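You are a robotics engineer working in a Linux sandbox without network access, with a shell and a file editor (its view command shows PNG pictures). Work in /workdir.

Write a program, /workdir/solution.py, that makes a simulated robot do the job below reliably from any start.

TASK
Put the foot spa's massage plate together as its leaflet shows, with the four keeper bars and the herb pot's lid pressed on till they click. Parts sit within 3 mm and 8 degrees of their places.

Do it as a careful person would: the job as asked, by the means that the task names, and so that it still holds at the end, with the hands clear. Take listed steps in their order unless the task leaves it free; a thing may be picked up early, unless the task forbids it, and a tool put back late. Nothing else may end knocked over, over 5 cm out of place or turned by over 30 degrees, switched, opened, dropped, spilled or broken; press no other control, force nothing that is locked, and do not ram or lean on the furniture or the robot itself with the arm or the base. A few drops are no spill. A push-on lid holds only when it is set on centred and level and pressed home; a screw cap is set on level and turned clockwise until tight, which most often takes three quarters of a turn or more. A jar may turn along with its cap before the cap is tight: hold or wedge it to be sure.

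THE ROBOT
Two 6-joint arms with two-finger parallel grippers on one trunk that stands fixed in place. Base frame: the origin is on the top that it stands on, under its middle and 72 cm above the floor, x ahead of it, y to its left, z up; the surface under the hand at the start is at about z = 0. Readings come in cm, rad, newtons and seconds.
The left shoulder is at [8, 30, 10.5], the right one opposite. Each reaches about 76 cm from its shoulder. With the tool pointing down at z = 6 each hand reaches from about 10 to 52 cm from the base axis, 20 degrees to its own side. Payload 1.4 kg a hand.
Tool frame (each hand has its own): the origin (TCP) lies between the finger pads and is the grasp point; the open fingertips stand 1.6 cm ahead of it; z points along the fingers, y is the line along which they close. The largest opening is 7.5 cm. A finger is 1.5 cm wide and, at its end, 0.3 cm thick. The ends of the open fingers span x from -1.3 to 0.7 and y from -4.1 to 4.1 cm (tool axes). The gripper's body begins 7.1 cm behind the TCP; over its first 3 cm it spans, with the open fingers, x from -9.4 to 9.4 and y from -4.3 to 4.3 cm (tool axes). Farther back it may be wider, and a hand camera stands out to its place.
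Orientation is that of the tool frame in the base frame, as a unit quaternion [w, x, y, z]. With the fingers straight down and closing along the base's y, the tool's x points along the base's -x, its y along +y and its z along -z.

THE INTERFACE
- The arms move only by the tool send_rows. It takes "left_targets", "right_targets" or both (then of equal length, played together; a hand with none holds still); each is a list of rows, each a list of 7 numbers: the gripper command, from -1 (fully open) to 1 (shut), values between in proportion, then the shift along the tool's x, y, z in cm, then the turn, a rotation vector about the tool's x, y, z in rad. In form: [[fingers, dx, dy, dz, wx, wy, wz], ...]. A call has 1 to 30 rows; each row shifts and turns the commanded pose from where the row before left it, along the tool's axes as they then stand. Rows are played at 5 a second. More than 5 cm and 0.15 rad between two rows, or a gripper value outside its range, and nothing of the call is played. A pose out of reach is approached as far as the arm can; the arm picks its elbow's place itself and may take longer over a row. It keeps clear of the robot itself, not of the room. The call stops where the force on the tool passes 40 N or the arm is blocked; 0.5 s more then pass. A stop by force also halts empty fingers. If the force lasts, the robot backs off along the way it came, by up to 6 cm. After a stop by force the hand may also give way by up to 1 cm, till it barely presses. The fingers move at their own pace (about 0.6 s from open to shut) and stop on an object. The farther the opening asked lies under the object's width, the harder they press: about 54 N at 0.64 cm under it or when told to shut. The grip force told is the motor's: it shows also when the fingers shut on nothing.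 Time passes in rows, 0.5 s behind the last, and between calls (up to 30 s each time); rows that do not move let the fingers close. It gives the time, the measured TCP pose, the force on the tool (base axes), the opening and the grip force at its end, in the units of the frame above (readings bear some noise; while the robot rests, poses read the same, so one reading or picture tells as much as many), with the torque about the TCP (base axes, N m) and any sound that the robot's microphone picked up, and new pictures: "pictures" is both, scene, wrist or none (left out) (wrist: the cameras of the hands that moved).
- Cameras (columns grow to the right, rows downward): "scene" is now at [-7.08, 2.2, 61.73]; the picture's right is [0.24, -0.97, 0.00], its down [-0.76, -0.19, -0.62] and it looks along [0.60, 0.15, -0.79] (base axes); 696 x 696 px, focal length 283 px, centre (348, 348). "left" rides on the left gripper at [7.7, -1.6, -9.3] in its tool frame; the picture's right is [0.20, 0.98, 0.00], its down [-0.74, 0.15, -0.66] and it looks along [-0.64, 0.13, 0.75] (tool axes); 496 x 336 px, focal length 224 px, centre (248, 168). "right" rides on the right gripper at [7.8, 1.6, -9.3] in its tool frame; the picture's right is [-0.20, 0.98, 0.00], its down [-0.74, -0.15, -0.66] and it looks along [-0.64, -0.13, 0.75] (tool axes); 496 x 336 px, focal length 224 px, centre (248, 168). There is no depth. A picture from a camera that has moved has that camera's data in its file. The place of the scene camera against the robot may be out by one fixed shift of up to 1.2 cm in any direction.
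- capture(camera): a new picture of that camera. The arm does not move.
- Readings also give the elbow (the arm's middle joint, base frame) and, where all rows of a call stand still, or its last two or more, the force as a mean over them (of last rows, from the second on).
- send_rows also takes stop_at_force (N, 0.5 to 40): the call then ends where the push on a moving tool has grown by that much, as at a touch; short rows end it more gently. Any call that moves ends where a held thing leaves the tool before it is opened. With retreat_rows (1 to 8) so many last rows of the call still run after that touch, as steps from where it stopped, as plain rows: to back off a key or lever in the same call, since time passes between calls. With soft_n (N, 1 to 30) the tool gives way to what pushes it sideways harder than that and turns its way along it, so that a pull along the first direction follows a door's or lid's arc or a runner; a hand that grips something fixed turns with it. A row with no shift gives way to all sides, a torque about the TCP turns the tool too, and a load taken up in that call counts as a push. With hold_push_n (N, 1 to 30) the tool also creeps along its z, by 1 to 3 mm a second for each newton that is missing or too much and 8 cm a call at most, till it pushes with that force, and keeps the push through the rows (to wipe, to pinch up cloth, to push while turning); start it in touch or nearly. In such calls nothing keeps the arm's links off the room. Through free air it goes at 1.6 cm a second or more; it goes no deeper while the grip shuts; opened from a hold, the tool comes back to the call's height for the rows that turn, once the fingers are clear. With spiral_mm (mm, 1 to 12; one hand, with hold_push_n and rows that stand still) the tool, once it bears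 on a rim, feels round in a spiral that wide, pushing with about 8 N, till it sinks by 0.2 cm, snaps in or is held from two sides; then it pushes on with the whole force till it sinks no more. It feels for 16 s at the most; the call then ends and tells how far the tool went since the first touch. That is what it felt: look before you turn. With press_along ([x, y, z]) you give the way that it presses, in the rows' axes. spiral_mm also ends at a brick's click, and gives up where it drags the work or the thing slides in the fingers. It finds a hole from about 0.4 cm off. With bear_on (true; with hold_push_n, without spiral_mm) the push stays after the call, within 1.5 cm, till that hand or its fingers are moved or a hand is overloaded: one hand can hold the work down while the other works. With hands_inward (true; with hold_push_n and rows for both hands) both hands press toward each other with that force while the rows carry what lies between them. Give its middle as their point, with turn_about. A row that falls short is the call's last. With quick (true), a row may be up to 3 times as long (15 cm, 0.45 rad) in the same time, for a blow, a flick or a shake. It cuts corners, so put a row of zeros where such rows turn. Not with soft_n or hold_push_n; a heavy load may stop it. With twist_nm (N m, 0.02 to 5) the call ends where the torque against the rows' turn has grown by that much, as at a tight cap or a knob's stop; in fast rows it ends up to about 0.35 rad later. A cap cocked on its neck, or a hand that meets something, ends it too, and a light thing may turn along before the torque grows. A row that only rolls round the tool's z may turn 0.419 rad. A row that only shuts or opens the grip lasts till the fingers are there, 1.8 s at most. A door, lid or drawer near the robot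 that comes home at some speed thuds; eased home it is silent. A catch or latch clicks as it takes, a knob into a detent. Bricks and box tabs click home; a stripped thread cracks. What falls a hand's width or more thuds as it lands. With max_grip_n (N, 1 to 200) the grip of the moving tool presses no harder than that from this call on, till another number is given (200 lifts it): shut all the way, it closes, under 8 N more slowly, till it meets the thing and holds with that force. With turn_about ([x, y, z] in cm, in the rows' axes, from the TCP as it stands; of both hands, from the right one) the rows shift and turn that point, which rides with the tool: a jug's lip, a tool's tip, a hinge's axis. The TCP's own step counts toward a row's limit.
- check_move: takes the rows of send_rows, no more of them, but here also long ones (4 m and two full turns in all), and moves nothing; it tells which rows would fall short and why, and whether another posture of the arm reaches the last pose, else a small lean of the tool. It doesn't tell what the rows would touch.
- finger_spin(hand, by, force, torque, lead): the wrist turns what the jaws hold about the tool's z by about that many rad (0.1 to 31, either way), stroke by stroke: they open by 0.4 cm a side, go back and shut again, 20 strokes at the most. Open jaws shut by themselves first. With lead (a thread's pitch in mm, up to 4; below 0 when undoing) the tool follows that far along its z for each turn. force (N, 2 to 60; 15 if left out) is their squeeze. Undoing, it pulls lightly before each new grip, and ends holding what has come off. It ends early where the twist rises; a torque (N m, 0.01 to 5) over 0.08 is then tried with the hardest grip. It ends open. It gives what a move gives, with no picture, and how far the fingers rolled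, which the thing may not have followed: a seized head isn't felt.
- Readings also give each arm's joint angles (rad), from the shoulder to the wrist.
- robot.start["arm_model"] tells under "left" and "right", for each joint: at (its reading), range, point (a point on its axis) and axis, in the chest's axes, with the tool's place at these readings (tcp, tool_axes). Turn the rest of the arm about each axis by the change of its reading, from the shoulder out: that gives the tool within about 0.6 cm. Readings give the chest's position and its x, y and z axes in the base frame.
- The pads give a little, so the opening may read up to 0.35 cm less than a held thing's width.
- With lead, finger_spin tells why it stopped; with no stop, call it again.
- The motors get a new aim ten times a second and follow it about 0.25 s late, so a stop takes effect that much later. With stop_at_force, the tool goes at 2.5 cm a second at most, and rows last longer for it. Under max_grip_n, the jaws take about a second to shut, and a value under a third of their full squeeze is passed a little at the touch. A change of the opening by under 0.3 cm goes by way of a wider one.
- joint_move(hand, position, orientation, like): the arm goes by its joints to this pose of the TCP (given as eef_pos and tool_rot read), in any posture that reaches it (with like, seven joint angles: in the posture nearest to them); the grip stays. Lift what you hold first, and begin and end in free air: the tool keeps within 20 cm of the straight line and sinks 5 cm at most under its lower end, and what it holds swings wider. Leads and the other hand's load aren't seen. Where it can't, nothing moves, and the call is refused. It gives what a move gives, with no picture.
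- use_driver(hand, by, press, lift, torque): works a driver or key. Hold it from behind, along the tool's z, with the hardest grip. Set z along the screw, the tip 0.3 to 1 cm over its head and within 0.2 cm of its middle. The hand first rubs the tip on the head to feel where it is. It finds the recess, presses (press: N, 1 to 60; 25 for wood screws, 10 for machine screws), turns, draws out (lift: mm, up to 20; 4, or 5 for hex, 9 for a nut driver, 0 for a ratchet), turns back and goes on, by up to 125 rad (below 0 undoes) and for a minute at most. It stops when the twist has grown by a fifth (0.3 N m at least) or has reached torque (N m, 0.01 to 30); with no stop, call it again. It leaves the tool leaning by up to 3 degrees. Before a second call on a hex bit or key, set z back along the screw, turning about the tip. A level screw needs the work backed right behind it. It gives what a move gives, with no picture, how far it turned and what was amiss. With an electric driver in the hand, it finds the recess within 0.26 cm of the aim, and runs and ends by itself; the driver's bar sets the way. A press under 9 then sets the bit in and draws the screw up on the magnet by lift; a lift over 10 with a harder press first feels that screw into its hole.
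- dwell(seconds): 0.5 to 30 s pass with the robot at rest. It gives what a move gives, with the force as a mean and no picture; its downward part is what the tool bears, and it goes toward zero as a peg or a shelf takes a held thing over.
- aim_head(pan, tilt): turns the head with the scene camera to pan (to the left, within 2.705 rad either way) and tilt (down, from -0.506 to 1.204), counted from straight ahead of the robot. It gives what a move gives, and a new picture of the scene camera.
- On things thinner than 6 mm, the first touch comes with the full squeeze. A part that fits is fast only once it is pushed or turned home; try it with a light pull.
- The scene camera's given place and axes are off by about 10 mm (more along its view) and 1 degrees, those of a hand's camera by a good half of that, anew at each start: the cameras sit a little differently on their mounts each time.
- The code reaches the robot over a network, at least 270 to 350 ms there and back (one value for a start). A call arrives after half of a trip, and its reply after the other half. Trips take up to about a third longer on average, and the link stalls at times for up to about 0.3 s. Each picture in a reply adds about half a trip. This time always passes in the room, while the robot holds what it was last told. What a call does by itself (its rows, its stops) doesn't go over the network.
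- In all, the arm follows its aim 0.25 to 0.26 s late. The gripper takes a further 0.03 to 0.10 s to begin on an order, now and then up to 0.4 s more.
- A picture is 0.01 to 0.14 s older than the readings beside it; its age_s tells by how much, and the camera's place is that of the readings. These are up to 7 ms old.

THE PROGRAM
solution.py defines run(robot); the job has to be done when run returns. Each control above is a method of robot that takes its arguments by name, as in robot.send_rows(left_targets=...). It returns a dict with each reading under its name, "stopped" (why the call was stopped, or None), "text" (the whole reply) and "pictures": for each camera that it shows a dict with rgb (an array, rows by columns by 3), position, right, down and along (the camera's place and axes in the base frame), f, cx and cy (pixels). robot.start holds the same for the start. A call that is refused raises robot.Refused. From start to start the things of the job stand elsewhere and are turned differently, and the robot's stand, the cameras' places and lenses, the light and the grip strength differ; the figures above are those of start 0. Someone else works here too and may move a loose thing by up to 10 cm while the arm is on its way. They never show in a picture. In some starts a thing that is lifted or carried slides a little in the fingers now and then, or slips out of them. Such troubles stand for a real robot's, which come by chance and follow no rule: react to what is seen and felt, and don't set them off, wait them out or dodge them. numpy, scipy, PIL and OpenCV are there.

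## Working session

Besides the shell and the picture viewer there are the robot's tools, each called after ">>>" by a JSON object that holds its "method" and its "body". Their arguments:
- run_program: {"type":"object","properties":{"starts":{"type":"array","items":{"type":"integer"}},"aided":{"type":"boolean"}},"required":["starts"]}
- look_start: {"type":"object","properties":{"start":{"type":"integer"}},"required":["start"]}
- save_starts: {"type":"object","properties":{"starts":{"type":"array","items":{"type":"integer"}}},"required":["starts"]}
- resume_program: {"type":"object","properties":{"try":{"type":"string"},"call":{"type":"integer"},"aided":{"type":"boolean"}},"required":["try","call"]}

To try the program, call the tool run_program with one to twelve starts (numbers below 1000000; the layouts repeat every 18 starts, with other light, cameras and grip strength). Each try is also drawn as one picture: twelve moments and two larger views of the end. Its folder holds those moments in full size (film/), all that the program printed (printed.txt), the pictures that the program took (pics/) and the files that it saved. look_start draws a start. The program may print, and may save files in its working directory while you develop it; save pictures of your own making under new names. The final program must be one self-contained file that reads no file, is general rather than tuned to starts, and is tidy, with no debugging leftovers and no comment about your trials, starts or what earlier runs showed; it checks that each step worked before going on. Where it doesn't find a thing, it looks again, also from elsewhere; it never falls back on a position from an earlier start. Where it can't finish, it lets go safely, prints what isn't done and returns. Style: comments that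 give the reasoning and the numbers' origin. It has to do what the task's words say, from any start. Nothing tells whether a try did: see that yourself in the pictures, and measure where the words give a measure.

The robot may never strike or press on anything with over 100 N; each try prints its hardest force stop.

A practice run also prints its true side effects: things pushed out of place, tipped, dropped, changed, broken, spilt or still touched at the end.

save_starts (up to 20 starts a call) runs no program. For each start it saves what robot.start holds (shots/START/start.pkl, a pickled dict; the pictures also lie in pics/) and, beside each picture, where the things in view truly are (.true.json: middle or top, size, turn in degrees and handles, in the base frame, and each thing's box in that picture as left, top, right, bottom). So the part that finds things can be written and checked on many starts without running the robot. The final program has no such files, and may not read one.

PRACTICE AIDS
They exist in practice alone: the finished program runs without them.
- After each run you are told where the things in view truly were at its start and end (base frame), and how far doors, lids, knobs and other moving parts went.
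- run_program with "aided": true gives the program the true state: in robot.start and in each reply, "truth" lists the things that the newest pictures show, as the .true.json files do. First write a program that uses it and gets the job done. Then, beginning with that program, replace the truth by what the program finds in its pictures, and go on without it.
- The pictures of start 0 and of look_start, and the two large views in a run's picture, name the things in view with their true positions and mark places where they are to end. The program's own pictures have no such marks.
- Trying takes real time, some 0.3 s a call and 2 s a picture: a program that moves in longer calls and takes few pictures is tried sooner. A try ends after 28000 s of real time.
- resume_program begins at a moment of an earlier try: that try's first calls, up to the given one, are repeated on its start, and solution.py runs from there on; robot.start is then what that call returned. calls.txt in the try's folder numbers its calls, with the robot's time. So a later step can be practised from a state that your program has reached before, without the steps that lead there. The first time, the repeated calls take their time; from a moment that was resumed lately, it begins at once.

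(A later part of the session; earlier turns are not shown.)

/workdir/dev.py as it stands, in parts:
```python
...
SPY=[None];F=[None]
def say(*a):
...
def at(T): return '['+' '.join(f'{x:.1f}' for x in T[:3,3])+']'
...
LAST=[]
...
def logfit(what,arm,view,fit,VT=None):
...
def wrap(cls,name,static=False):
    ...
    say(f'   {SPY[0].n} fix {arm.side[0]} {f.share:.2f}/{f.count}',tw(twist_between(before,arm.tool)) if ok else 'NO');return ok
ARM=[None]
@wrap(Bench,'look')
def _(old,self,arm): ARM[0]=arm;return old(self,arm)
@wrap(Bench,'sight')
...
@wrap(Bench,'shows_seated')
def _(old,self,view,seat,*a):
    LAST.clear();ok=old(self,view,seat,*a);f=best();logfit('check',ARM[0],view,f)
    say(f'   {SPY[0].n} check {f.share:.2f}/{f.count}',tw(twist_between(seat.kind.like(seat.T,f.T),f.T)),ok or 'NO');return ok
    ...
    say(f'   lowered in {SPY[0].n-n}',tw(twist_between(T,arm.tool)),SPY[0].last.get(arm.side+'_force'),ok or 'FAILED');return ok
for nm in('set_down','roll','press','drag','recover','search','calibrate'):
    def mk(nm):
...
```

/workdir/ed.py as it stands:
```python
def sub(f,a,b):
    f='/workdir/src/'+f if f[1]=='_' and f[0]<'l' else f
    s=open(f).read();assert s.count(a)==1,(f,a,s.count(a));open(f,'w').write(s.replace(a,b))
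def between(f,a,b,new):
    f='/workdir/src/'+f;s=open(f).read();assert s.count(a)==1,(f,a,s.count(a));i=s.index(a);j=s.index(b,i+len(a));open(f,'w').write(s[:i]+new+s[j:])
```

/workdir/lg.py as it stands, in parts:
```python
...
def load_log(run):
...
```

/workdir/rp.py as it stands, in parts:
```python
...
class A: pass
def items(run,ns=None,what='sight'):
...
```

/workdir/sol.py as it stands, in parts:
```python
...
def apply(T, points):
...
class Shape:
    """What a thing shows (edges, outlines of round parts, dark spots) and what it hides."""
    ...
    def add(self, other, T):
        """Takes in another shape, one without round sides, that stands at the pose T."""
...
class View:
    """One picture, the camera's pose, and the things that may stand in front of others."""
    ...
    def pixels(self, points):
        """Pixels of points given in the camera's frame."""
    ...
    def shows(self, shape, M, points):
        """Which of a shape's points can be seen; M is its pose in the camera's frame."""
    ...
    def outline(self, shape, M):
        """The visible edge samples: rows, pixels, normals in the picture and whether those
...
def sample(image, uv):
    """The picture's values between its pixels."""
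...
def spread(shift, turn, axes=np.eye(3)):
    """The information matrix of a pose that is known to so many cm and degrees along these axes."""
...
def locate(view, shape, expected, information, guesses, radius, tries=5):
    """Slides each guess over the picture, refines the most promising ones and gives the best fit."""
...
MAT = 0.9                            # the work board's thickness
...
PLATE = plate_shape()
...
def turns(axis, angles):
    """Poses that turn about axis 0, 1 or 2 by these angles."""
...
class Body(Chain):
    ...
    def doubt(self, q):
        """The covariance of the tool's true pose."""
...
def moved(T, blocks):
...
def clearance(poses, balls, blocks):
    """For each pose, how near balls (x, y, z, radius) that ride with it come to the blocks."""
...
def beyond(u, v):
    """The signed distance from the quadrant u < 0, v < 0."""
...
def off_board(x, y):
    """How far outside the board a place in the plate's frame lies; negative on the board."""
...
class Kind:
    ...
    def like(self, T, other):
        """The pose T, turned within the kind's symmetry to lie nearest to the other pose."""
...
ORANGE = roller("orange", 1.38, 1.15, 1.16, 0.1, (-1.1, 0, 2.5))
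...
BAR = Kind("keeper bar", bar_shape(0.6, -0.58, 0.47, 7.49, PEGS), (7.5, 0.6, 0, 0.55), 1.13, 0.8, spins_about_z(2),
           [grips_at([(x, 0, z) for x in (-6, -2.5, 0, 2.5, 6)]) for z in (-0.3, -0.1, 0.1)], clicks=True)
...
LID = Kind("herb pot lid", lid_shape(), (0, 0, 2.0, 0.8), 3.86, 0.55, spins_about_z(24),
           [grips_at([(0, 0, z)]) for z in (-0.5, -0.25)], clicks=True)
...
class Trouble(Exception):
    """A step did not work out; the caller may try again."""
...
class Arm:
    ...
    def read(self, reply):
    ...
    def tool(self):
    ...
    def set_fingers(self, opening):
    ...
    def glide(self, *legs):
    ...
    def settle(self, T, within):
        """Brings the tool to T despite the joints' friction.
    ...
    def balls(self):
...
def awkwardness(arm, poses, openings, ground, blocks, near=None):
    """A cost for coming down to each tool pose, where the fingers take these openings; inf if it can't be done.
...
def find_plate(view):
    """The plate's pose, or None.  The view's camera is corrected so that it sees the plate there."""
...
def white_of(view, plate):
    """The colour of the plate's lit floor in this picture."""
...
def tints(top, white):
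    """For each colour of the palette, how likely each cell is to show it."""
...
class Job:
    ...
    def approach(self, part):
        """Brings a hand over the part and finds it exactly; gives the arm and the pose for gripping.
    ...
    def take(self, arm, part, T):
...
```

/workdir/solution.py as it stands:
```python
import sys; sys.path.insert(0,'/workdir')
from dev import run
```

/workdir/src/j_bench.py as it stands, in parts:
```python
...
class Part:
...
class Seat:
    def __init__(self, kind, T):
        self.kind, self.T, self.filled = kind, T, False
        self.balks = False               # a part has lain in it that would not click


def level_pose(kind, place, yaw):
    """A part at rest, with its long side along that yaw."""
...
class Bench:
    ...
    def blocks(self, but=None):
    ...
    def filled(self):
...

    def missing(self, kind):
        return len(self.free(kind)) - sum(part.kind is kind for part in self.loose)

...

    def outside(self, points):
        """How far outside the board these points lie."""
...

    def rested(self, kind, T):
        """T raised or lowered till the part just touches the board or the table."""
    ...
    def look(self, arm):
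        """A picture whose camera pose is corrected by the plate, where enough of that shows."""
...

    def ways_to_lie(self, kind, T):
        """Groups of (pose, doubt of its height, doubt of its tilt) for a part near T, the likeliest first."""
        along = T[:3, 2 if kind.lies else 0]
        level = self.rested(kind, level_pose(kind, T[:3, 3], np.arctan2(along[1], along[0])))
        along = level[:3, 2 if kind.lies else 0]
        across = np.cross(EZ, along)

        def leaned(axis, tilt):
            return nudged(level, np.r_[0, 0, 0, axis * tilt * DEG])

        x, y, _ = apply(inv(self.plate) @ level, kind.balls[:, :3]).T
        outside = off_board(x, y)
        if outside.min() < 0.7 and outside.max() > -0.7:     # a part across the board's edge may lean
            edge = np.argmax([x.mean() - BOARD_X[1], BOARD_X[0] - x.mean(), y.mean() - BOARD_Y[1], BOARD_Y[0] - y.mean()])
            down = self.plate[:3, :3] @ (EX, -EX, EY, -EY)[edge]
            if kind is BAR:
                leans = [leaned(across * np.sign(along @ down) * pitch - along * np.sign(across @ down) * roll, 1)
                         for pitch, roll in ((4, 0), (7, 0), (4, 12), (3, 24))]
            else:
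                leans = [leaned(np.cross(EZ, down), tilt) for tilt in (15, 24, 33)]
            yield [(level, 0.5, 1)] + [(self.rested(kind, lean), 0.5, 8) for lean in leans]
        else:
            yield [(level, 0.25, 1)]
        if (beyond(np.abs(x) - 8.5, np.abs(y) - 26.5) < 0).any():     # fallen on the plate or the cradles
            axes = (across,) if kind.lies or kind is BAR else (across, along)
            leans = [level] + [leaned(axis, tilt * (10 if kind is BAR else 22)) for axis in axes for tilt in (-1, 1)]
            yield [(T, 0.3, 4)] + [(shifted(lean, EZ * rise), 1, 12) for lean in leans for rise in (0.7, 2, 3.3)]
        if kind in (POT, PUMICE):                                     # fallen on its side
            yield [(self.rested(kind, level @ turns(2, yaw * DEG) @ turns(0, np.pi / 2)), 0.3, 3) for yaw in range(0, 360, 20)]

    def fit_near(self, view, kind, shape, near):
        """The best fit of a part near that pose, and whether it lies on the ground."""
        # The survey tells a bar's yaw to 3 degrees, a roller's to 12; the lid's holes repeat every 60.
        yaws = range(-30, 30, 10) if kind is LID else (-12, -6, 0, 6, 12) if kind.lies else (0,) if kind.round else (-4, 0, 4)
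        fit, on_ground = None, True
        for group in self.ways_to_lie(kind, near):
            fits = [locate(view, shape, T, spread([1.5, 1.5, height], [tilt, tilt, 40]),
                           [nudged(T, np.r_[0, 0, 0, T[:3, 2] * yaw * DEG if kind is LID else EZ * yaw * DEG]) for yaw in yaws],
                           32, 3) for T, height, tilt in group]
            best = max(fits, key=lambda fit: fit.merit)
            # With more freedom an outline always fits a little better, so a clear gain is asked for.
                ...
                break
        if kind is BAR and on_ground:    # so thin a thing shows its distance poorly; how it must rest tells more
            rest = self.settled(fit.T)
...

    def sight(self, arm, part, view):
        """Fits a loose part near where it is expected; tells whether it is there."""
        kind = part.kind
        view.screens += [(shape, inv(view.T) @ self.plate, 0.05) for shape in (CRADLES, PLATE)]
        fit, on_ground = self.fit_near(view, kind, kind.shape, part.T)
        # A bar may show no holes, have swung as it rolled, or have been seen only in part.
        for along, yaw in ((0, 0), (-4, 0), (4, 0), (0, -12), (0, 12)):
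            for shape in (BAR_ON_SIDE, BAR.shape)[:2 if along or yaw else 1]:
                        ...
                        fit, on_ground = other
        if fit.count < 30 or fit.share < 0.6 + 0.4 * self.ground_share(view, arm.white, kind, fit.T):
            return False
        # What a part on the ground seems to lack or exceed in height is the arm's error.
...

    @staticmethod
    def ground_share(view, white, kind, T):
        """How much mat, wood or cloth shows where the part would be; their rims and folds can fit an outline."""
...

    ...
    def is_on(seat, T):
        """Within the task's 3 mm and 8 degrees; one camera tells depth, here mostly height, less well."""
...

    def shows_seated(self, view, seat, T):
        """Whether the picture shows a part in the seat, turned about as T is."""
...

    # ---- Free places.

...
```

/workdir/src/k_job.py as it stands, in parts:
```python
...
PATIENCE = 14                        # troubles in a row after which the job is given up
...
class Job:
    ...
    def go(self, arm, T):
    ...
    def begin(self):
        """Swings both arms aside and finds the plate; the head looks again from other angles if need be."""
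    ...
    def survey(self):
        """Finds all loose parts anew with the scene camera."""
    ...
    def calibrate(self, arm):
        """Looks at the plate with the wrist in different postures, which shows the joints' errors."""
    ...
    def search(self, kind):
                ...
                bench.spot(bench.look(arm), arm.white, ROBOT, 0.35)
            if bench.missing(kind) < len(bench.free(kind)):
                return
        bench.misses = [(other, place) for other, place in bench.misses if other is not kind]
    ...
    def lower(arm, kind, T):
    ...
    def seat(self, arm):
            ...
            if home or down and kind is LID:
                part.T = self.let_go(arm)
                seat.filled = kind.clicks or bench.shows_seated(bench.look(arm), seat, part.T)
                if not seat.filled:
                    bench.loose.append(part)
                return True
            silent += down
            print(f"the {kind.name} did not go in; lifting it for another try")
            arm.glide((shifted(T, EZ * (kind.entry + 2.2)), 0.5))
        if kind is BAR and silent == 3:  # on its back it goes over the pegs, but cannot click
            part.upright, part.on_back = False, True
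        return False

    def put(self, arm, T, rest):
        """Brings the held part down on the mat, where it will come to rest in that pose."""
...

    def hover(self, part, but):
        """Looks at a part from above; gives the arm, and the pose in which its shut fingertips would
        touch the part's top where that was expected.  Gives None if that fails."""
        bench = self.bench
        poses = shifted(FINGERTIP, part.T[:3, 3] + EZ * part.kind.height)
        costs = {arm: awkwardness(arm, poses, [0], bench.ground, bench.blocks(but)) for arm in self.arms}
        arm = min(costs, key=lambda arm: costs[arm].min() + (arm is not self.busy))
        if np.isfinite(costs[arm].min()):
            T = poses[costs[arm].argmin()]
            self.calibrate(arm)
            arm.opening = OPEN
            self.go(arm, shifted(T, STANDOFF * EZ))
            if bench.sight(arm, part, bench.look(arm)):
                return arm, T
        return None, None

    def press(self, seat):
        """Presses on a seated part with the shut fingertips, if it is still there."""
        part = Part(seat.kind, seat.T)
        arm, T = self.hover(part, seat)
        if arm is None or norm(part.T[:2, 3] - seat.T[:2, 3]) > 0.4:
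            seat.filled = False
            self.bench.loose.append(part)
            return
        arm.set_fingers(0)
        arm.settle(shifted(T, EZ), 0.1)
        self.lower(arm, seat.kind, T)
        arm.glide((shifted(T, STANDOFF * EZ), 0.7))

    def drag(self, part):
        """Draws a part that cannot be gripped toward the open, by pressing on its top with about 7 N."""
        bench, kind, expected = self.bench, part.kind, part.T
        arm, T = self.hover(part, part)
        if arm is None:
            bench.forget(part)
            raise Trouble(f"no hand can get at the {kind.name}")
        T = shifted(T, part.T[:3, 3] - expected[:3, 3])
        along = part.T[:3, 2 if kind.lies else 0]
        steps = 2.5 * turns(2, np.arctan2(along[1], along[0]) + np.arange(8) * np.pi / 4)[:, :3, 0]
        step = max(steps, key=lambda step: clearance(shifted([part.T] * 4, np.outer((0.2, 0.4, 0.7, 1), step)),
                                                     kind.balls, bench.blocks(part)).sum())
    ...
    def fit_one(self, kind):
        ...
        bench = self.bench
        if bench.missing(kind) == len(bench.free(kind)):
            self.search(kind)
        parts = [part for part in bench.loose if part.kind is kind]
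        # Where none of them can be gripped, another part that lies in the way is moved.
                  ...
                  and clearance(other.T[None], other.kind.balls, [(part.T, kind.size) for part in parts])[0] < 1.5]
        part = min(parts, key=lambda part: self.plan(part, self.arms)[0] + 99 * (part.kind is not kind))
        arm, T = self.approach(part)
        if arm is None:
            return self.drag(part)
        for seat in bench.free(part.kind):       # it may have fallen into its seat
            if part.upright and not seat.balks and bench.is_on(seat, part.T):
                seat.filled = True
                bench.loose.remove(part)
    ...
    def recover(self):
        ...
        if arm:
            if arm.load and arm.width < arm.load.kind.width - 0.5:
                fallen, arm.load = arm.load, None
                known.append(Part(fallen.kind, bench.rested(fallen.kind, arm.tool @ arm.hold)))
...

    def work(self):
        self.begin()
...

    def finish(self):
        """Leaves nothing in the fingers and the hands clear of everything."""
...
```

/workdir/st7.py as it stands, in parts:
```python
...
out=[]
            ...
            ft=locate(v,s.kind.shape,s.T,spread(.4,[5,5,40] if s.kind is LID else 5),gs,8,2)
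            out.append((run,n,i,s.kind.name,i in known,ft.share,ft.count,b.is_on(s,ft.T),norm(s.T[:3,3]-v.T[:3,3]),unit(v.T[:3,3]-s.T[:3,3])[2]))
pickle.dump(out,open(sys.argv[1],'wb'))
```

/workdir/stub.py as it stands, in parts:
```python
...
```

```bash
cd /workdir; python3 - <<'E'
s=open('st7.py').read()
s=s.replace("            out.append((run,n,i,","""            def col(T):
                pts=.6*s.kind.balls[:,:3];pts=pts[v.shows(Shape(),inv(v.T)@T,pts)]
                if not len(pts): return {}
                t=tints(sample(v.rgb,v.pixels(apply(inv(v.T)@T,pts)))[:,None].clip(0),WH[f[3]]);return {k:float(x.mean()) for k,x in t.items()}
            out.append((run,n,i,""").replace("[2]))\npickle","[2],col(ft.T),col(s.T)))\npickle")
open('st7.py','w').write(s)
E
(python3 st7.py s7a.pk 015_start26 015_start31 015_start35 014_start0 014_start10 & python3 st7.py s7b.pk 014_start11 014_start12 014_start7 013_start2 013_start3; wait)
cat > st8.py <<'E'
import pickle,numpy as np,sol
o=pickle.load(open('s7a.pk','rb'))+pickle.load(open('s7b.pk','rb'));K={k.name:k for k in sol.STEPS}
for k in sorted({r[3] for r in o}):
    for fl in (True,False):
        rs=[r for r in o if r[3]==k and r[4]==fl and r[8]<22 and r[6]>35 and r[11]]
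        own=np.array([sum(w*r[11][c] for c,w in sol.LOOKS[K[k]].items()) for r in rs])
        m={c:np.mean([r[11][c] for r in rs]) for c in sol.PALETTE}
        print(f'{k:14s}','filled' if fl else 'free  ',len(rs),np.percentile(own,[0,5,50,95,100]).round(2),' '.join(f'{c}:{x:.2f}' for c,x in m.items() if x>.06))
E
python3 st8.py
```

```text
brown roller   filled 44 [0.64 0.71 0.85 0.94 0.97] brown:0.84 wood:0.09
brown roller   free   41 [0. 0. 0. 0. 0.] grey:0.21 white:0.76
herb pot       filled 32 [0.28 0.49 1.   1.17 1.19] green:0.75 dark:0.17
herb pot       free   45 [0.   0.   0.01 0.04 0.07] grey:0.26 white:0.68
numpy/_core/fromnumeric.py:3860: RuntimeWarning: Mean of empty slice.
  return _methods._mean(a, axis=axis, dtype=dtype,
numpy/_core/_methods.py:144: RuntimeWarning: invalid value encountered in scalar divide
  ret = ret.dtype.type(ret / rcount)
Traceback (most recent call last):
  File "/workdir/st8.py", line 8, in <module>
    print(f'{k:14s}','filled' if fl else 'free  ',len(rs),np.percentile(own,[0,5,50,95,100]).round(2),' '.join(f'{c}:{x:.2f}' for c,x in m.items() if x>.06))
                                                          ~~~~~~~~~~~~~^^^^^^^^^^^^^^^^^^^^^
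IndexError: index -1 is out of bounds for axis 0 with size 0
```

```bash
cd /workdir; sed -i 's/^        own=np/        if not rs: continue\n        own=np/' st8.py; python3 st8.py 2>&1 | tail -11
```

```text
herb pot       filled 32 [0.28 0.49 1.   1.17 1.19] green:0.75 dark:0.17
herb pot       free   45 [0.   0.   0.01 0.04 0.07] grey:0.26 white:0.68
herb pot lid   free   92 [0.   0.   0.25 0.94 0.99] green:0.18 dark:0.17 grey:0.18 white:0.35 wood:0.07
keeper bar     filled 89 [0.79 0.84 0.94 0.99 0.99] dark:0.72 grey:0.23
keeper bar     free   225 [0.08 0.11 0.27 0.56 0.7 ] grey:0.27 white:0.58
orange roller  filled 70 [0.77 0.79 0.91 0.99 0.99] brown:0.12 orange:0.87
orange roller  free   54 [0. 0. 0. 0. 0.] grey:0.29 white:0.65
pumice disc    filled 22 [0.82 0.83 0.93 0.96 0.97] dark:0.13 grey:0.81
pumice disc    free   100 [0.36 0.62 0.65 0.72 0.77] grey:0.17 white:0.77
teal roller    filled 44 [0.75 0.81 0.93 0.99 0.99] teal:0.92
teal roller    free   39 [0. 0. 0. 0. 0.] grey:0.29 white:0.62
```

```bash
cd /workdir; cp -r src src_016; cat > e1.py <<'E'
from ed import *
sub('j_bench.py','''        self.balks = False               # a part has lain in it that would not click
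''','''        self.balks = False               # a part has lain in it that would not click
        self.doubted = False             # something happened near it that may have filled or emptied it
''')
sub('j_bench.py','''    def outside(self, points):''','''    def doubt(self, place):
        """Marks the seats near that place for a look, but for those of later steps and those that are locked."""
        due = next((seat.kind for seat in self.seats if not seat.filled), None)
        locks = [(seat.T, seat.kind.size) for seat in self.filled() if seat.kind.clicks]
        for seat in self.seats:
            if (seat.filled or seat.kind is due) and norm((seat.T[:3, 3] - place)[:2]) < 10:
                seat.doubted = not seat.filled or clearance(seat.T[None], seat.kind.balls, locks)[0] > 0.5

    def on_plate(self, points):
        x, y, _ = np.moveaxis(apply(inv(self.plate), points), -1, 0)
        return (np.abs(x) < 8.5) & (np.abs(y) < 13)

    def outside(self, points):''')
between('j_bench.py','    def ways_to_lie(','        if kind is BAR and on_ground:','''    def ways_to_lie(self, kind, T):
        """Groups of (pose, doubt of its height, doubt of its tilt) for a part near T, the likeliest first.

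        Each group comes with whether it lies on the ground.
        """
        along = T[:3, 2 if kind.lies else 0]
        level = self.rested(kind, level_pose(kind, T[:3, 3], np.arctan2(along[1], along[0])))
        along = level[:3, 2 if kind.lies else 0]
        across = np.cross(EZ, along)

        def leaned(axis, tilt):
            return nudged(level, np.r_[0, 0, 0, axis * tilt * DEG])

        if self.on_plate(T[:3, 3]):
            yield [(T, 0.3, 4)], False
        x, y, _ = apply(inv(self.plate) @ level, kind.balls[:, :3]).T
        outside = off_board(x, y)
        if outside.min() < 0.7 and outside.max() > -0.7:     # a part across the board's edge may lean
            edge = np.argmax([x.mean() - BOARD_X[1], BOARD_X[0] - x.mean(), y.mean() - BOARD_Y[1], BOARD_Y[0] - y.mean()])
            down = self.plate[:3, :3] @ (EX, -EX, EY, -EY)[edge]
            if kind is BAR:
                leans = [leaned(across * np.sign(along @ down) * pitch - along * np.sign(across @ down) * roll, 1)
                         for pitch, roll in ((4, 0), (7, 0), (4, 12), (3, 24))]
            else:
                leans = [leaned(np.cross(EZ, down), tilt) for tilt in (15, 24, 33)]
            yield [(level, 0.5, 1)] + [(self.rested(kind, lean), 0.5, 8) for lean in leans], True
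        else:
            yield [(level, 0.25, 1)], True
        if (beyond(np.abs(x) - 8.5, np.abs(y) - 26.5) < 0).any():     # fallen on the plate or the cradles
            axes = (across,) if kind.lies or kind is BAR else (across, along)
            leans = [level] + [leaned(axis, tilt * (10 if kind is BAR else 22)) for axis in axes for tilt in (-1, 1)]
            yield [(T, 0.3, 4)] + [(shifted(lean, EZ * rise), 1, 12) for lean in leans for rise in (0.7, 2, 3.3)], False
        if kind in (POT, PUMICE):                                     # fallen on its side
            sides = level @ turns(2, np.arange(0, 360, 20) * DEG) @ turns(0, np.pi / 2)
            yield [(self.rested(kind, side), 0.3, 3) for side in sides], False

    def fit_near(self, view, kind, shape, near):
        """The best fit of a part near that pose, and whether it lies on the ground."""
        # The survey tells a bar's yaw to 3 degrees, a roller's to 12; the lid's holes repeat every 60.
        yaws = range(-30, 30, 10) if kind is LID else (-12, -6, 0, 6, 12) if kind.lies else (0,) if kind.round else (-4, 0, 4)
        fit, on_ground, solid = Fit(near, 0, 0, None), False, moved(self.plate, GROUND[2:] + FIXTURES[:len(WALLS)])
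        for group, low in self.ways_to_lie(kind, near):
            fits = [locate(view, shape, T, spread([1.5, 1.5, height], [tilt, tilt, 40]),
                           [nudged(T, np.r_[0, 0, 0, T[:3, 2] * yaw * DEG if kind is LID else EZ * yaw * DEG]) for yaw in yaws],
                           32, 3) for T, height, tilt in group]
            # The plate's own edges can fit an outline, but no part lies within its floor or walls.
            fits = [fit for fit in fits if clearance(fit.T[None], kind.balls, solid)[0] > -0.4]
            best = max(fits, key=lambda fit: fit.merit, default=fit)
            # With more freedom an outline always fits a little better, so a clear gain is asked for.
            if best.merit > fit.merit + 0.2 and best.share > fit.share + 0.15:
                fit, on_ground = best, low
            if fit.is_sure:
                break
''')
sub('j_bench.py','''        if fit.count < 30 or fit.share < 0.6 + 0.4 * self.ground_share(view, arm.white, kind, fit.T):
''','''        if fit.count < 30 or not self.is_real(arm, view, kind, fit):
''')
between('j_bench.py','''    @staticmethod
    def ground_share(''','''    @staticmethod
    def shows_top(''','''    def is_real(self, arm, view, kind, fit):
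        """Rims, folds and walls can fit an outline; so the more ground shows inside it, the better the fit must be."""
        points = apply(fit.T, 0.6 * kind.balls[:, :3])
        points = points[view.shows(Shape(), inv(view.T), points)]
        if not len(points):
            return False
        tint = tints(sample(view.rgb, view.pixels(apply(inv(view.T), points)))[:, None].clip(0), arm.white)
        ground = sum(tint[name] for name in tint if name in ("mat", "wood") or "cloth" in name)[:, 0]
        plate = tint["white"][:, 0] * self.on_plate(points) * (kind is not LID)
        return fit.share > 0.6 + 0.4 * ground.mean() + 0.8 * plate.mean()

''')
between('j_bench.py','    def shows_seated(','    # ---- Free places','''    def shows_seated(self, arm, seat, T):
        """Whether a new picture shows a part in the seat, turned about as T is."""
        view, T = self.look(arm), seat.kind.like(seat.T, T)
        view.screens.append((PLATE, inv(view.T) @ self.plate, 0))
        fit = locate(view, seat.kind.shape, T, spread(0.4, 5), [T], 8, 2)
        return self.is_real(arm, view, seat.kind, fit) and self.is_on(seat, fit.T)

''')
sub('k_job.py','bench.shows_seated(bench.look(arm), seat, part.T)','bench.shows_seated(arm, seat, part.T)')
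E
python3 e1.py; grep -n "def is_on" -A8 src/j_bench.py; cat src/a_geo.py | grep -n "^def " ; sed -n '/def apply/,/^$/p' src/a_geo.py
```

```text
304:    def is_on(seat, T):
305-        """Within the task's 3 mm and 8 degrees; one camera tells depth, here mostly height, less well."""
306-        miss = twist_between(seat.kind.like(seat.T, T), T)
307-        turn = np.cross(miss[3:], T[:3, 0]) if seat.kind is BAR else miss[3:]
308-        return norm(miss[:3] * [1, 1, 0.7]) < 0.3 and norm(turn) < 5.5 * DEG
309-
310-    def shows_seated(self, arm, seat, T):
311-        """Whether a new picture shows a part in the seat, turned about as T is."""
312-        view, T = self.look(arm), seat.kind.like(seat.T, T)
20:def unit(v):
24:def rot(vector):
28:def rotvec(R):
32:def pose(p=(0, 0, 0), R=np.eye(3)):
38:def apply(T, points):
42:def shifted(T, shift):
48:def nudged(T, twist):
53:def twist_between(A, B):
59:def turn_between(a, b):
65:def yawed(p, yaw):
69:def yaw_of(T):
def apply(T, points):
    return np.asarray(points, float) @ T[:3, :3].T + T[:3, 3]
```

```bash
cd /workdir; cat > e2.py <<'E'
from ed import *
sub('k_job.py','''            silent += down
            print(f"the {kind.name} did not go in; lifting it for another try")
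''','''            silent += down
            print(f"the {kind.name} did not go in; lifting it for another try")
            arm.failures.append(T)
''')
sub('k_job.py','''            part.upright, part.on_back = False, True
        return False
''','''            part.upright, part.on_back = False, True
        bench.doubt(seat.T[:3, 3])
        return False
''')
between('k_job.py','    def hover(','    def drag(','''    def hover(self, part, but):
        """Looks at a part from above; gives the arm, and the pose in which its shut fingertips would
        touch the part's top where that was expected.  Gives None if it is not seen from two sides."""
        bench = self.bench
        poses = shifted(FINGERTIP, part.T[:3, 3] + EZ * part.kind.height)
        for _ in range(2):
            costs = {arm: awkwardness(arm, poses, [0], bench.ground, bench.blocks(but)) for arm in self.arms}
            arm = min(costs, key=lambda arm: costs[arm].min() + (arm is not self.busy))
            if np.isfinite(costs[arm].min()):
                T = poses[costs[arm].argmin()]
                self.calibrate(arm)
                arm.opening = OPEN
                self.go(arm, shifted(T, STANDOFF * EZ))
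                if bench.sight(arm, part, bench.look(arm)):
                    return arm, T
                poses = poses[poses[:, :3, 1] @ T[:3, 1] < np.cos(40 * DEG)]
        return None, None

    def inspect(self, seat):
        """Finds out from close by whether a seat holds its part; if so, gives what `hover` gives."""
        bench, part = self.bench, Part(seat.kind, seat.T)
        arm, T = self.hover(part, seat)
        # A part that has yet to click may stand a little high and aslant.
        there = norm(part.T[:2, 3] - seat.T[:2, 3]) < 0.4 if seat.kind.clicks else bench.is_on(seat, part.T)
        seat.doubted, seat.filled = False, bool(arm and there and not seat.balks)
        if arm:
            bench.loose = [other for other in bench.loose
                           if other.kind is not part.kind or norm((other.T - part.T)[:2, 3]) > 2.5]
            if not seat.filled and not any(norm((other.T - part.T)[:3, 3]) < 1 for other in bench.filled()):
                bench.loose.append(part)
        return (arm, T) if seat.filled else (None, None)

    def press(self, seat):
        """Presses on a seated part with the shut fingertips, if it is still there."""
        arm, T = self.inspect(seat)
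        if arm:
            arm.set_fingers(0)
            arm.settle(shifted(T, EZ), 0.1)
            self.lower(arm, seat.kind, T)
            arm.glide((shifted(T, STANDOFF * EZ), 0.7))

''')
sub('k_job.py','''        if bench.missing(kind) == len(bench.free(kind)):
            self.search(kind)
''','''        if not any(part.kind is kind for part in bench.loose):
            self.search(kind)
''')
sub('k_job.py','''        part = min(parts, key=lambda part: self.plan(part, self.arms)[0] + 99 * (part.kind is not kind))
''','''        parts = [part for part in bench.loose if bench.on_plate(part.T[:3, 3])] or parts     # so is all on the plate
        part = min(parts, key=lambda part: self.plan(part, self.arms)[0] + 99 * (part.kind is not kind))
''')
sub('k_job.py','''        if arm:
            if arm.load and arm.width''','''        if arm:
            bench.doubt(arm.tool[:3, 3])
            if arm.load and arm.width''')
between('k_job.py','    def work(self):','    def finish(self):','''    def step(self):
        """Does what is due next; tells whether there was anything."""
        bench = self.bench
        doubted = [seat for seat in bench.seats if seat.doubted]
        free = [seat for seat in bench.seats if not seat.filled]
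        if doubted:
            for seat in doubted:
                self.inspect(seat)
        elif self.unclicked() > 0:
            self.secure()
        elif free:
            self.fit_one(free[0].kind)
        return bool(doubted or free or self.unclicked() > 0)

    def work(self):
        self.begin()
        self.survey()
        upset, most, idle = False, 0, 0
        while idle < PATIENCE:
            try:
                if upset:
                    self.recover()
                    upset = False
                elif self.step():
                    idle += 0.5
                else:
                    return
            except (Trouble, self.robot.Refused) as trouble:
                print("trouble:", trouble)
                upset, idle = True, idle + 1
            if len(self.bench.filled()) > most:
                most, idle = len(self.bench.filled()), 0
                for arm in self.arms:
                    arm.failures = []

''')
E
python3 e2.py; grep -n "balks" src/*.py
```

```text
src/j_bench.py:17:        self.balks = False               # a part has lain in it that would not click
src/k_job.py:391:        seat.doubted, seat.filled = False, bool(arm and there and not seat.balks)
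src/k_job.py:441:            seats[0].filled, seats[0].balks = False, True
src/k_job.py:459:            if part.upright and not seat.balks and bench.is_on(seat, part.T):
```

```bash
cd /workdir; cat > e3.py <<'E'
from ed import *
sub('k_job.py','''            if not seat.filled and not any(norm((other.T - part.T)[:3, 3]) < 1 for other in bench.filled()):
''','''            if not seat.filled:
''')
sub('k_job.py','''        for seat in bench.free(part.kind):       # it may have fallen into its seat
            if part.upright and not seat.balks and bench.is_on(seat, part.T):
''','''        for seat in bench.seats:         # it may have fallen into its seat
            if seat.kind is part.kind and part.upright and not seat.balks and bench.is_on(seat, part.T):
''')
sub('k_job.py','''                part.T = self.let_go(arm)
''','''                part.T, seat.balks = self.let_go(arm), False
''')
between('k_job.py','    def step(self):','    def work(self):','''    def step(self):
        """Does what is due next; tells whether there was anything."""
        bench = self.bench
        if any(seat.doubted for seat in bench.seats):
            for seat in bench.seats:
                if seat.doubted:
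                    self.inspect(seat)
        elif self.unclicked() > 0:
            self.secure()
        elif bench.due():
            self.fit_one(bench.due())
        else:
            return False
        return True

''')
sub('j_bench.py','''        due = next((seat.kind for seat in self.seats if not seat.filled), None)
''','')
sub('j_bench.py','seat.kind is due)','seat.kind is self.due())')
sub('j_bench.py','''    def missing(self, kind):''','''    def due(self):
        """The kind of part that the leaflet asks for next, if any."""
        return next((seat.kind for seat in self.seats if not seat.filled), None)

    def missing(self, kind):''')
sub('k_job.py','''            if bench.missing(kind) < len(bench.free(kind)):
''','''            if any(part.kind is kind for part in bench.loose):
''')
s=open('dev.py').read()
s=s.replace('''def _(old,self,view,seat,*a):
    LAST.clear();ok=old(self,view,seat,*a);f=best();logfit('check',ARM[0],view,f)''','''def _(old,self,arm,seat,*a):
    ok=old(self,arm,seat,*a);f=max([f for f in LAST if f.shape is seat.kind.shape],key=lambda f:f.share,default=best());logfit('check',arm,ARM[1],f)''')
s=s.replace("ARM=[None]","ARM=[None,None]").replace("def _(old,self,arm): ARM[0]=arm;return old(self,arm)","def _(old,self,arm): ARM[:]=arm,old(self,arm);return ARM[1]")
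s=s.replace("for nm in('set_down'","""@wrap(Job,'inspect')
def _(old,self,seat):
    was=seat.filled;say(f'{SPY[0].n} t{SPY[0].t:.0f} INSPECT {seat.kind.name} {at(seat.T)} filled={was}');r=old(self,seat)
    if seat.filled!=was: say(f'{SPY[0].n} >> seat CHANGED to filled={seat.filled}')
    return r
for nm in('set_down'""")
open('dev.py','w').write(s)
E
python3 e3.py; python3 build.py; python3 lint.py | tail -30; python3 t2.py 2>&1 | tail -5; cat sm.sh; cat mk.sh
```

```text
once: ['run']
2125 lines; >120: [630, 755, 847, 1329, 1331, 1428, 1449, 1453, 1466, 1467, 1994, 2008, 2056, 2114]
Traceback (most recent call last):
  File "/workdir/t2.py", line 22, in <module>
    fit=locate(v,BAR.shape,bars[1].T,spread(.4,5),[bars[1].T],8,2);print(fit.share,fit.count,twist_between(bars[1].T,fit.T).round(2),b.ground_share(v,a.white,BAR,fit.T))
                                                                                                                                     ^^^^^^^^^^^^^^
AttributeError: 'Bench' object has no attribute 'ground_share'
# sm.sh run... : unusual events
for r in "$@"; do echo "== $r"; grep -E ">>|DRAG|PRESS|SET_DOWN|ROLL|SEARCH|STAGE|FAILED|pop|(sight|hand|check).*NO|NOT UPRIGHT|Error|short|stopped" /workdir/runs/$r/notes.txt | cut -c1-110 | sed 's/  */ /g' | grep -v "done: all" | tr '\n' ';'; echo; done
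cd /workdir
for n in "$@"; do echo $n; done | xargs -P2 -n1 sh -c 'python3 mock.py $0 > /tmp/mock_$0.out 2>&1'
for n in "$@"; do echo $(cat /tmp/mock_$n.out | cut -c1-100 | uniq -s5 | sed 's/done: all parts.*/DONE/'); grep -E -B1 'SET_DOWN' /tmp/mock/$n/notes.txt >/dev/null; awk '/TAKE/{last=$0} /SET_DOWN/{print "    STAGE " last} /GUARD|REACH/{if(c++<3)print} /tilt [3-6][0-9] /{print "   " substr($0,1,100)}' /tmp/mock/$n/notes.txt; done
```

```bash
cd /workdir; sed -i 's/,b.ground_share(v,a.white,BAR,fit.T))/)/' t2.py; python3 t2.py; cat > st9.py <<'E'
from rp import *
for run in sys.argv[1:]:
    k=0
    for n,v,a,b,f,kind in items(run):
        if a.white is None: continue
        p=Part(kind,f[7]);ok=b.sight(a,p,v);k+=1
        d=norm(p.T[:3,3]-f[6][:3,3])
        if not ok or d>.35: print(run,n,kind.name,ok,'was %.2f'%f[10],f[6][:3,3].round(1),p.T[:3,3].round(1))
    print(run,k)
E
(python3 st9.py 015_start2003 015_start1012 015_start26 > /tmp/a.txt & python3 st9.py 015_start31 015_start35 014_start14 014_start12 > /tmp/b.txt; wait); cat /tmp/a.txt /tmp/b.txt
```

```text
0.783888175584123 624
    True [ 45.3 -18.5   4.5] 0.82/110 False yaw -1
True [ 45.303 -18.492   4.508] [ 45.3  -18.5    4.45] False
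0.818312717787746 110 [ 0.    0.01  0.07  0.01 -0.02 -0.01]
015_start2003 142 orange roller True was 0.85 [ 47.4 -27.    3.3] [ 47.5 -26.7   2.9]
015_start2003 20
015_start1012 105 orange roller True was 0.86 [ 51.2 -37.2   3.5] [ 51.3 -36.9   2.8]
015_start1012 129 orange roller True was 0.86 [38.6  7.4  3.5] [38.7  7.9  2.9]
015_start1012 21
015_start26 15
015_start31 68 orange roller True was 0.87 [ 50.2 -41.9   3.4] [ 50.3 -41.6   2.9]
015_start31 90 orange roller True was 0.83 [38.1  2.3  4.3] [38.6  3.5  2.7]
015_start31 18
015_start35 13
014_start14 348 pumice disc True was 0.81 [40.7  0.1  2.5] [40.6  0.7  3.4]
014_start14 18
014_start12 221 keeper bar True was 0.87 [40.9  7.5  4.1] [41.5  7.6  3.3]
014_start12 235 keeper bar False was 0.65 [39.7 20.5  2. ] [41.1 21.5  2.1]
014_start12 363 pumice disc True was 0.93 [46.2 26.6  1.7] [45.6 26.7  2.2]
014_start12 366 pumice disc True was 0.81 [45.9 27.   1.5] [45.9 26.7  2.2]
014_start12 19
```

```bash
cd /workdir; cat > st10.py <<'E'
from rp import *
import collections
C=collections.Counter()
for run in sys.argv[1:]:
    L=load_log(run);calls,fits=views(L);sc=next(e for e in L if e[0]=='call' and e[2]=='aim_head');P=find_plate(View(sc[4]['pictures']['scene']));b=Bench(P)
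    tp=[t for e in L if e[0]=='call' for t in e[4].get('truth',[]) if t['name']=='massage plate'][0]['centre'];sh=P[:3,3]-[tp[0],tp[1],MAT];known=set();WH={}
    for n in sorted(fits):
        f=fits[n][0]
        if f[2]!='fix' or f[10]<.7 or any(g[2]=='hand' for g in fits[n]) or f[9]<3 and not any(g[2]=='check' for g in fits[n]): continue
        v=mkview(calls,f);v.T=P@inv(f[6])@v.T;hand=v.screens;tr_=calls[n][4].get('truth',[]);v.fixed=True
        if f[3] not in WH: WH[f[3]]=white_of(v,P)
        for i,s in enumerate(b.seats):
            if any(t['name'].split()[-2:]==s.kind.name.split()[-2:] and norm(np.array(t['centre'])+sh-s.T[:3,3])<.5 for t in tr_): known.add(i)
        a=A();a.white=WH[f[3]];a.residual=np.zeros(6)
        for i,s in enumerate(b.seats):
            v.screens=hand+[(PLATE,inv(v.T)@P,0)]
            if len(v.outline(s.kind.shape,inv(v.T)@s.T)[0])<45 or norm(s.T[:3,3]-v.T[:3,3])>21 or i not in known and (i-1 not in known and i-2 not in known and i>1): continue
            v.screens=list(hand);p=Part(s.kind,s.T);ok=b.sight(a,p,v);on=ok and (norm(p.T[:2,3]-s.T[:2,3])<.4 if s.kind.clicks else b.is_on(s,p.T))
            C[s.kind.name,'filled' if i in known else 'free','on' if on else 'off' if ok else 'none']+=1
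            if ok and on!=(i in known) or ok and not on: print(run,n,s.kind.name,i in known,on,(p.T[:3,3]-s.T[:3,3]).round(1))
for k in sorted(C): print(k,C[k])
E
(timeout 560 python3 st10.py 015_start26 015_start31 > /tmp/a.txt & timeout 560 python3 st10.py 015_start35 014_start11 > /tmp/b.txt; wait); cat /tmp/a.txt /tmp/b.txt
```

```text
015_start26 293 orange roller True False [-0.3  0.2  0.4]
015_start26 293 teal roller True False [ 0.3  0.1 -0.3]
015_start26 316 orange roller True False [ 0.3 -0.1 -0.2]
015_start31 285 orange roller True False [0.5 1.5 1.4]
('brown roller', 'filled', 'none') 1
('brown roller', 'filled', 'on') 3
('brown roller', 'free', 'none') 6
('herb pot', 'filled', 'on') 4
('herb pot lid', 'free', 'none') 4
('keeper bar', 'filled', 'on') 9
('keeper bar', 'free', 'none') 2
('orange roller', 'filled', 'off') 3
('orange roller', 'filled', 'on') 8
('orange roller', 'free', 'none') 4
('pumice disc', 'filled', 'on') 2
('pumice disc', 'free', 'none') 1
('teal roller', 'filled', 'off') 1
('teal roller', 'filled', 'on') 7
('teal roller', 'free', 'none') 4
015_start35 266 teal roller True False [-2.6  2.   2.8]
015_start35 290 herb pot lid False False [-1.5  1.4 -0.7]
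014_start11 133 orange roller True False [-0.1 -0.3 -0.2]
014_start11 158 orange roller True False [0.1 0.3 0.3]
014_start11 318 brown roller True False [ 0.2  0.4 -0.2]
014_start11 318 orange roller True False [ 0.  -0.9  0.6]
014_start11 318 orange roller True False [0.  0.3 0.1]
014_start11 318 teal roller True False [ 0.2 -0.9 -0.3]
014_start11 318 herb pot lid False True [-0.   0.3 -0.3]
('brown roller', 'filled', 'off') 1
('brown roller', 'filled', 'on') 6
('brown roller', 'free', 'none') 6
('herb pot', 'filled', 'on') 4
('herb pot lid', 'free', 'none') 2
('herb pot lid', 'free', 'off') 1
('herb pot lid', 'free', 'on') 1
('keeper bar', 'filled', 'on') 12
('keeper bar', 'free', 'none') 2
('orange roller', 'filled', 'off') 4
('orange roller', 'filled', 'on') 9
('orange roller', 'free', 'none') 4
('pumice disc', 'filled', 'on') 2
('pumice disc', 'free', 'none') 1
('teal roller', 'filled', 'off') 2
('teal roller', 'filled', 'on') 7
('teal roller', 'free', 'none') 4
```

```bash
cd /workdir; cat > e4.py <<'E'
from ed import *
sub('j_bench.py','''        plate = tint["white"][:, 0] * self.on_plate(points) * (kind is not LID)
        return fit.share > 0.6 + 0.4 * ground.mean() + 0.8 * plate.mean()
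''','''        empty_seat = tint["green" if kind is LID else "white"][:, 0] * self.on_plate(points)
        return fit.share > 0.6 + 0.4 * ground.mean() + 0.8 * empty_seat.mean()
''')
between('j_bench.py','    def shows_seated(','    # ---- Free places','''    def shows_seated(self, arm, view, seat, T):
        """Whether the picture shows a part in the seat, turned about as T is."""
        view, T = copy.copy(view), seat.kind.like(seat.T, T)
        view.screens = view.screens + [(PLATE, inv(view.T) @ self.plate, 0)]
        fit = locate(view, seat.kind.shape, T, spread(0.4, 5), [T], 8, 2)
        return self.is_real(arm, view, seat.kind, fit) and self.is_on(seat, fit.T)

''')
sub('k_job.py','bench.shows_seated(arm, seat, part.T)','bench.shows_seated(arm, bench.look(arm), seat, part.T)')
sub('j_bench.py','''        kind = part.kind
        view.screens += [(shape''','''        kind = part.kind
        if any(seat.kind is kind and self.is_on(seat, part.T) and self.shows_seated(arm, view, seat, part.T)
               for seat in self.seats):
            return True
        view.screens += [(shape''')
sub('k_job.py','seat.kind is part.kind and part.upright and not seat.balks','seat.kind is part.kind and not seat.balks')
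s=open('dev.py').read()
s=s.replace('''def _(old,self,arm,seat,*a):
    ok=old(self,arm,seat,*a);f=max([f for f in LAST if f.shape is seat.kind.shape],key=lambda f:f.share,default=best());logfit('check',arm,ARM[1],f)''','''def _(old,self,arm,view,seat,*a):
    LAST.clear();ok=old(self,arm,view,seat,*a);f=best();logfit('check',arm,view,f)''')
open('dev.py','w').write(s)
E
python3 e4.py; python3 build.py; (timeout 560 python3 st10.py 015_start26 015_start31 > /tmp/a.txt & timeout 560 python3 st10.py 015_start35 014_start11 > /tmp/b.txt; wait); cat /tmp/a.txt /tmp/b.txt | grep -v "'on'\|'free', 'none"; python3 vf.py 014_start11 a 2 1.5 318r 133r
```

```text
015_start26 293 teal roller True False [ 0.3  0.1 -0.3]
015_start31 285 orange roller True False [0.5 1.5 1.4]
('orange roller', 'filled', 'off') 1
('teal roller', 'filled', 'off') 1
015_start35 266 teal roller True False [-2.6  2.   2.8]
014_start11 133 orange roller True False [-0.1 -0.3 -0.2]
014_start11 158 orange roller True False [0.1 0.3 0.3]
014_start11 318 brown roller True False [ 0.2  0.4 -0.2]
014_start11 318 orange roller True False [ 0.  -0.9  0.6]
014_start11 318 orange roller True False [0.  0.3 0.1]
('brown roller', 'filled', 'off') 1
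('orange roller', 'filled', 'off') 4
('teal roller', 'filled', 'off') 1
```

```bash
cd /workdir; cat >> dev.py <<'E'
def number(): return int(os.getcwd().split('start')[-1])//1000 if 'start' in os.getcwd() else int(os.environ.get('SCEN',0))
@wrap(Job,'step')
def _(old,self):
    b=self.bench;done=self.__dict__.setdefault('tricks',set());n=len(b.filled())
    if number()==3:
        if n==3 and 1 not in done:
            done.add(1);seat=[s for s in b.filled() if s.kind is ORANGE][0];seat.filled=False;p=Part(ORANGE,seat.T);b.loose.append(p)
            arm,T=self.approach(p);self.take(arm,p,T);P=shifted(T,[1.6,0,.6]);arm.settle(shifted(P,EZ*2),.3);arm.settle(P,.3);self.let_go(arm);seat.filled=True;say('==== STAGED roller');raise Trouble('staged')
        if n==8 and 2 not in done:
            done.add(2);max((s for s in b.filled() if s.kind is BAR),key=lambda s:-abs(s.T[1,3]-b.plate[1,3])).filled=False;say('==== STAGED lost bar')
    return old(self)
E
cp stub.py solution.py
```

```text
(no output)
```

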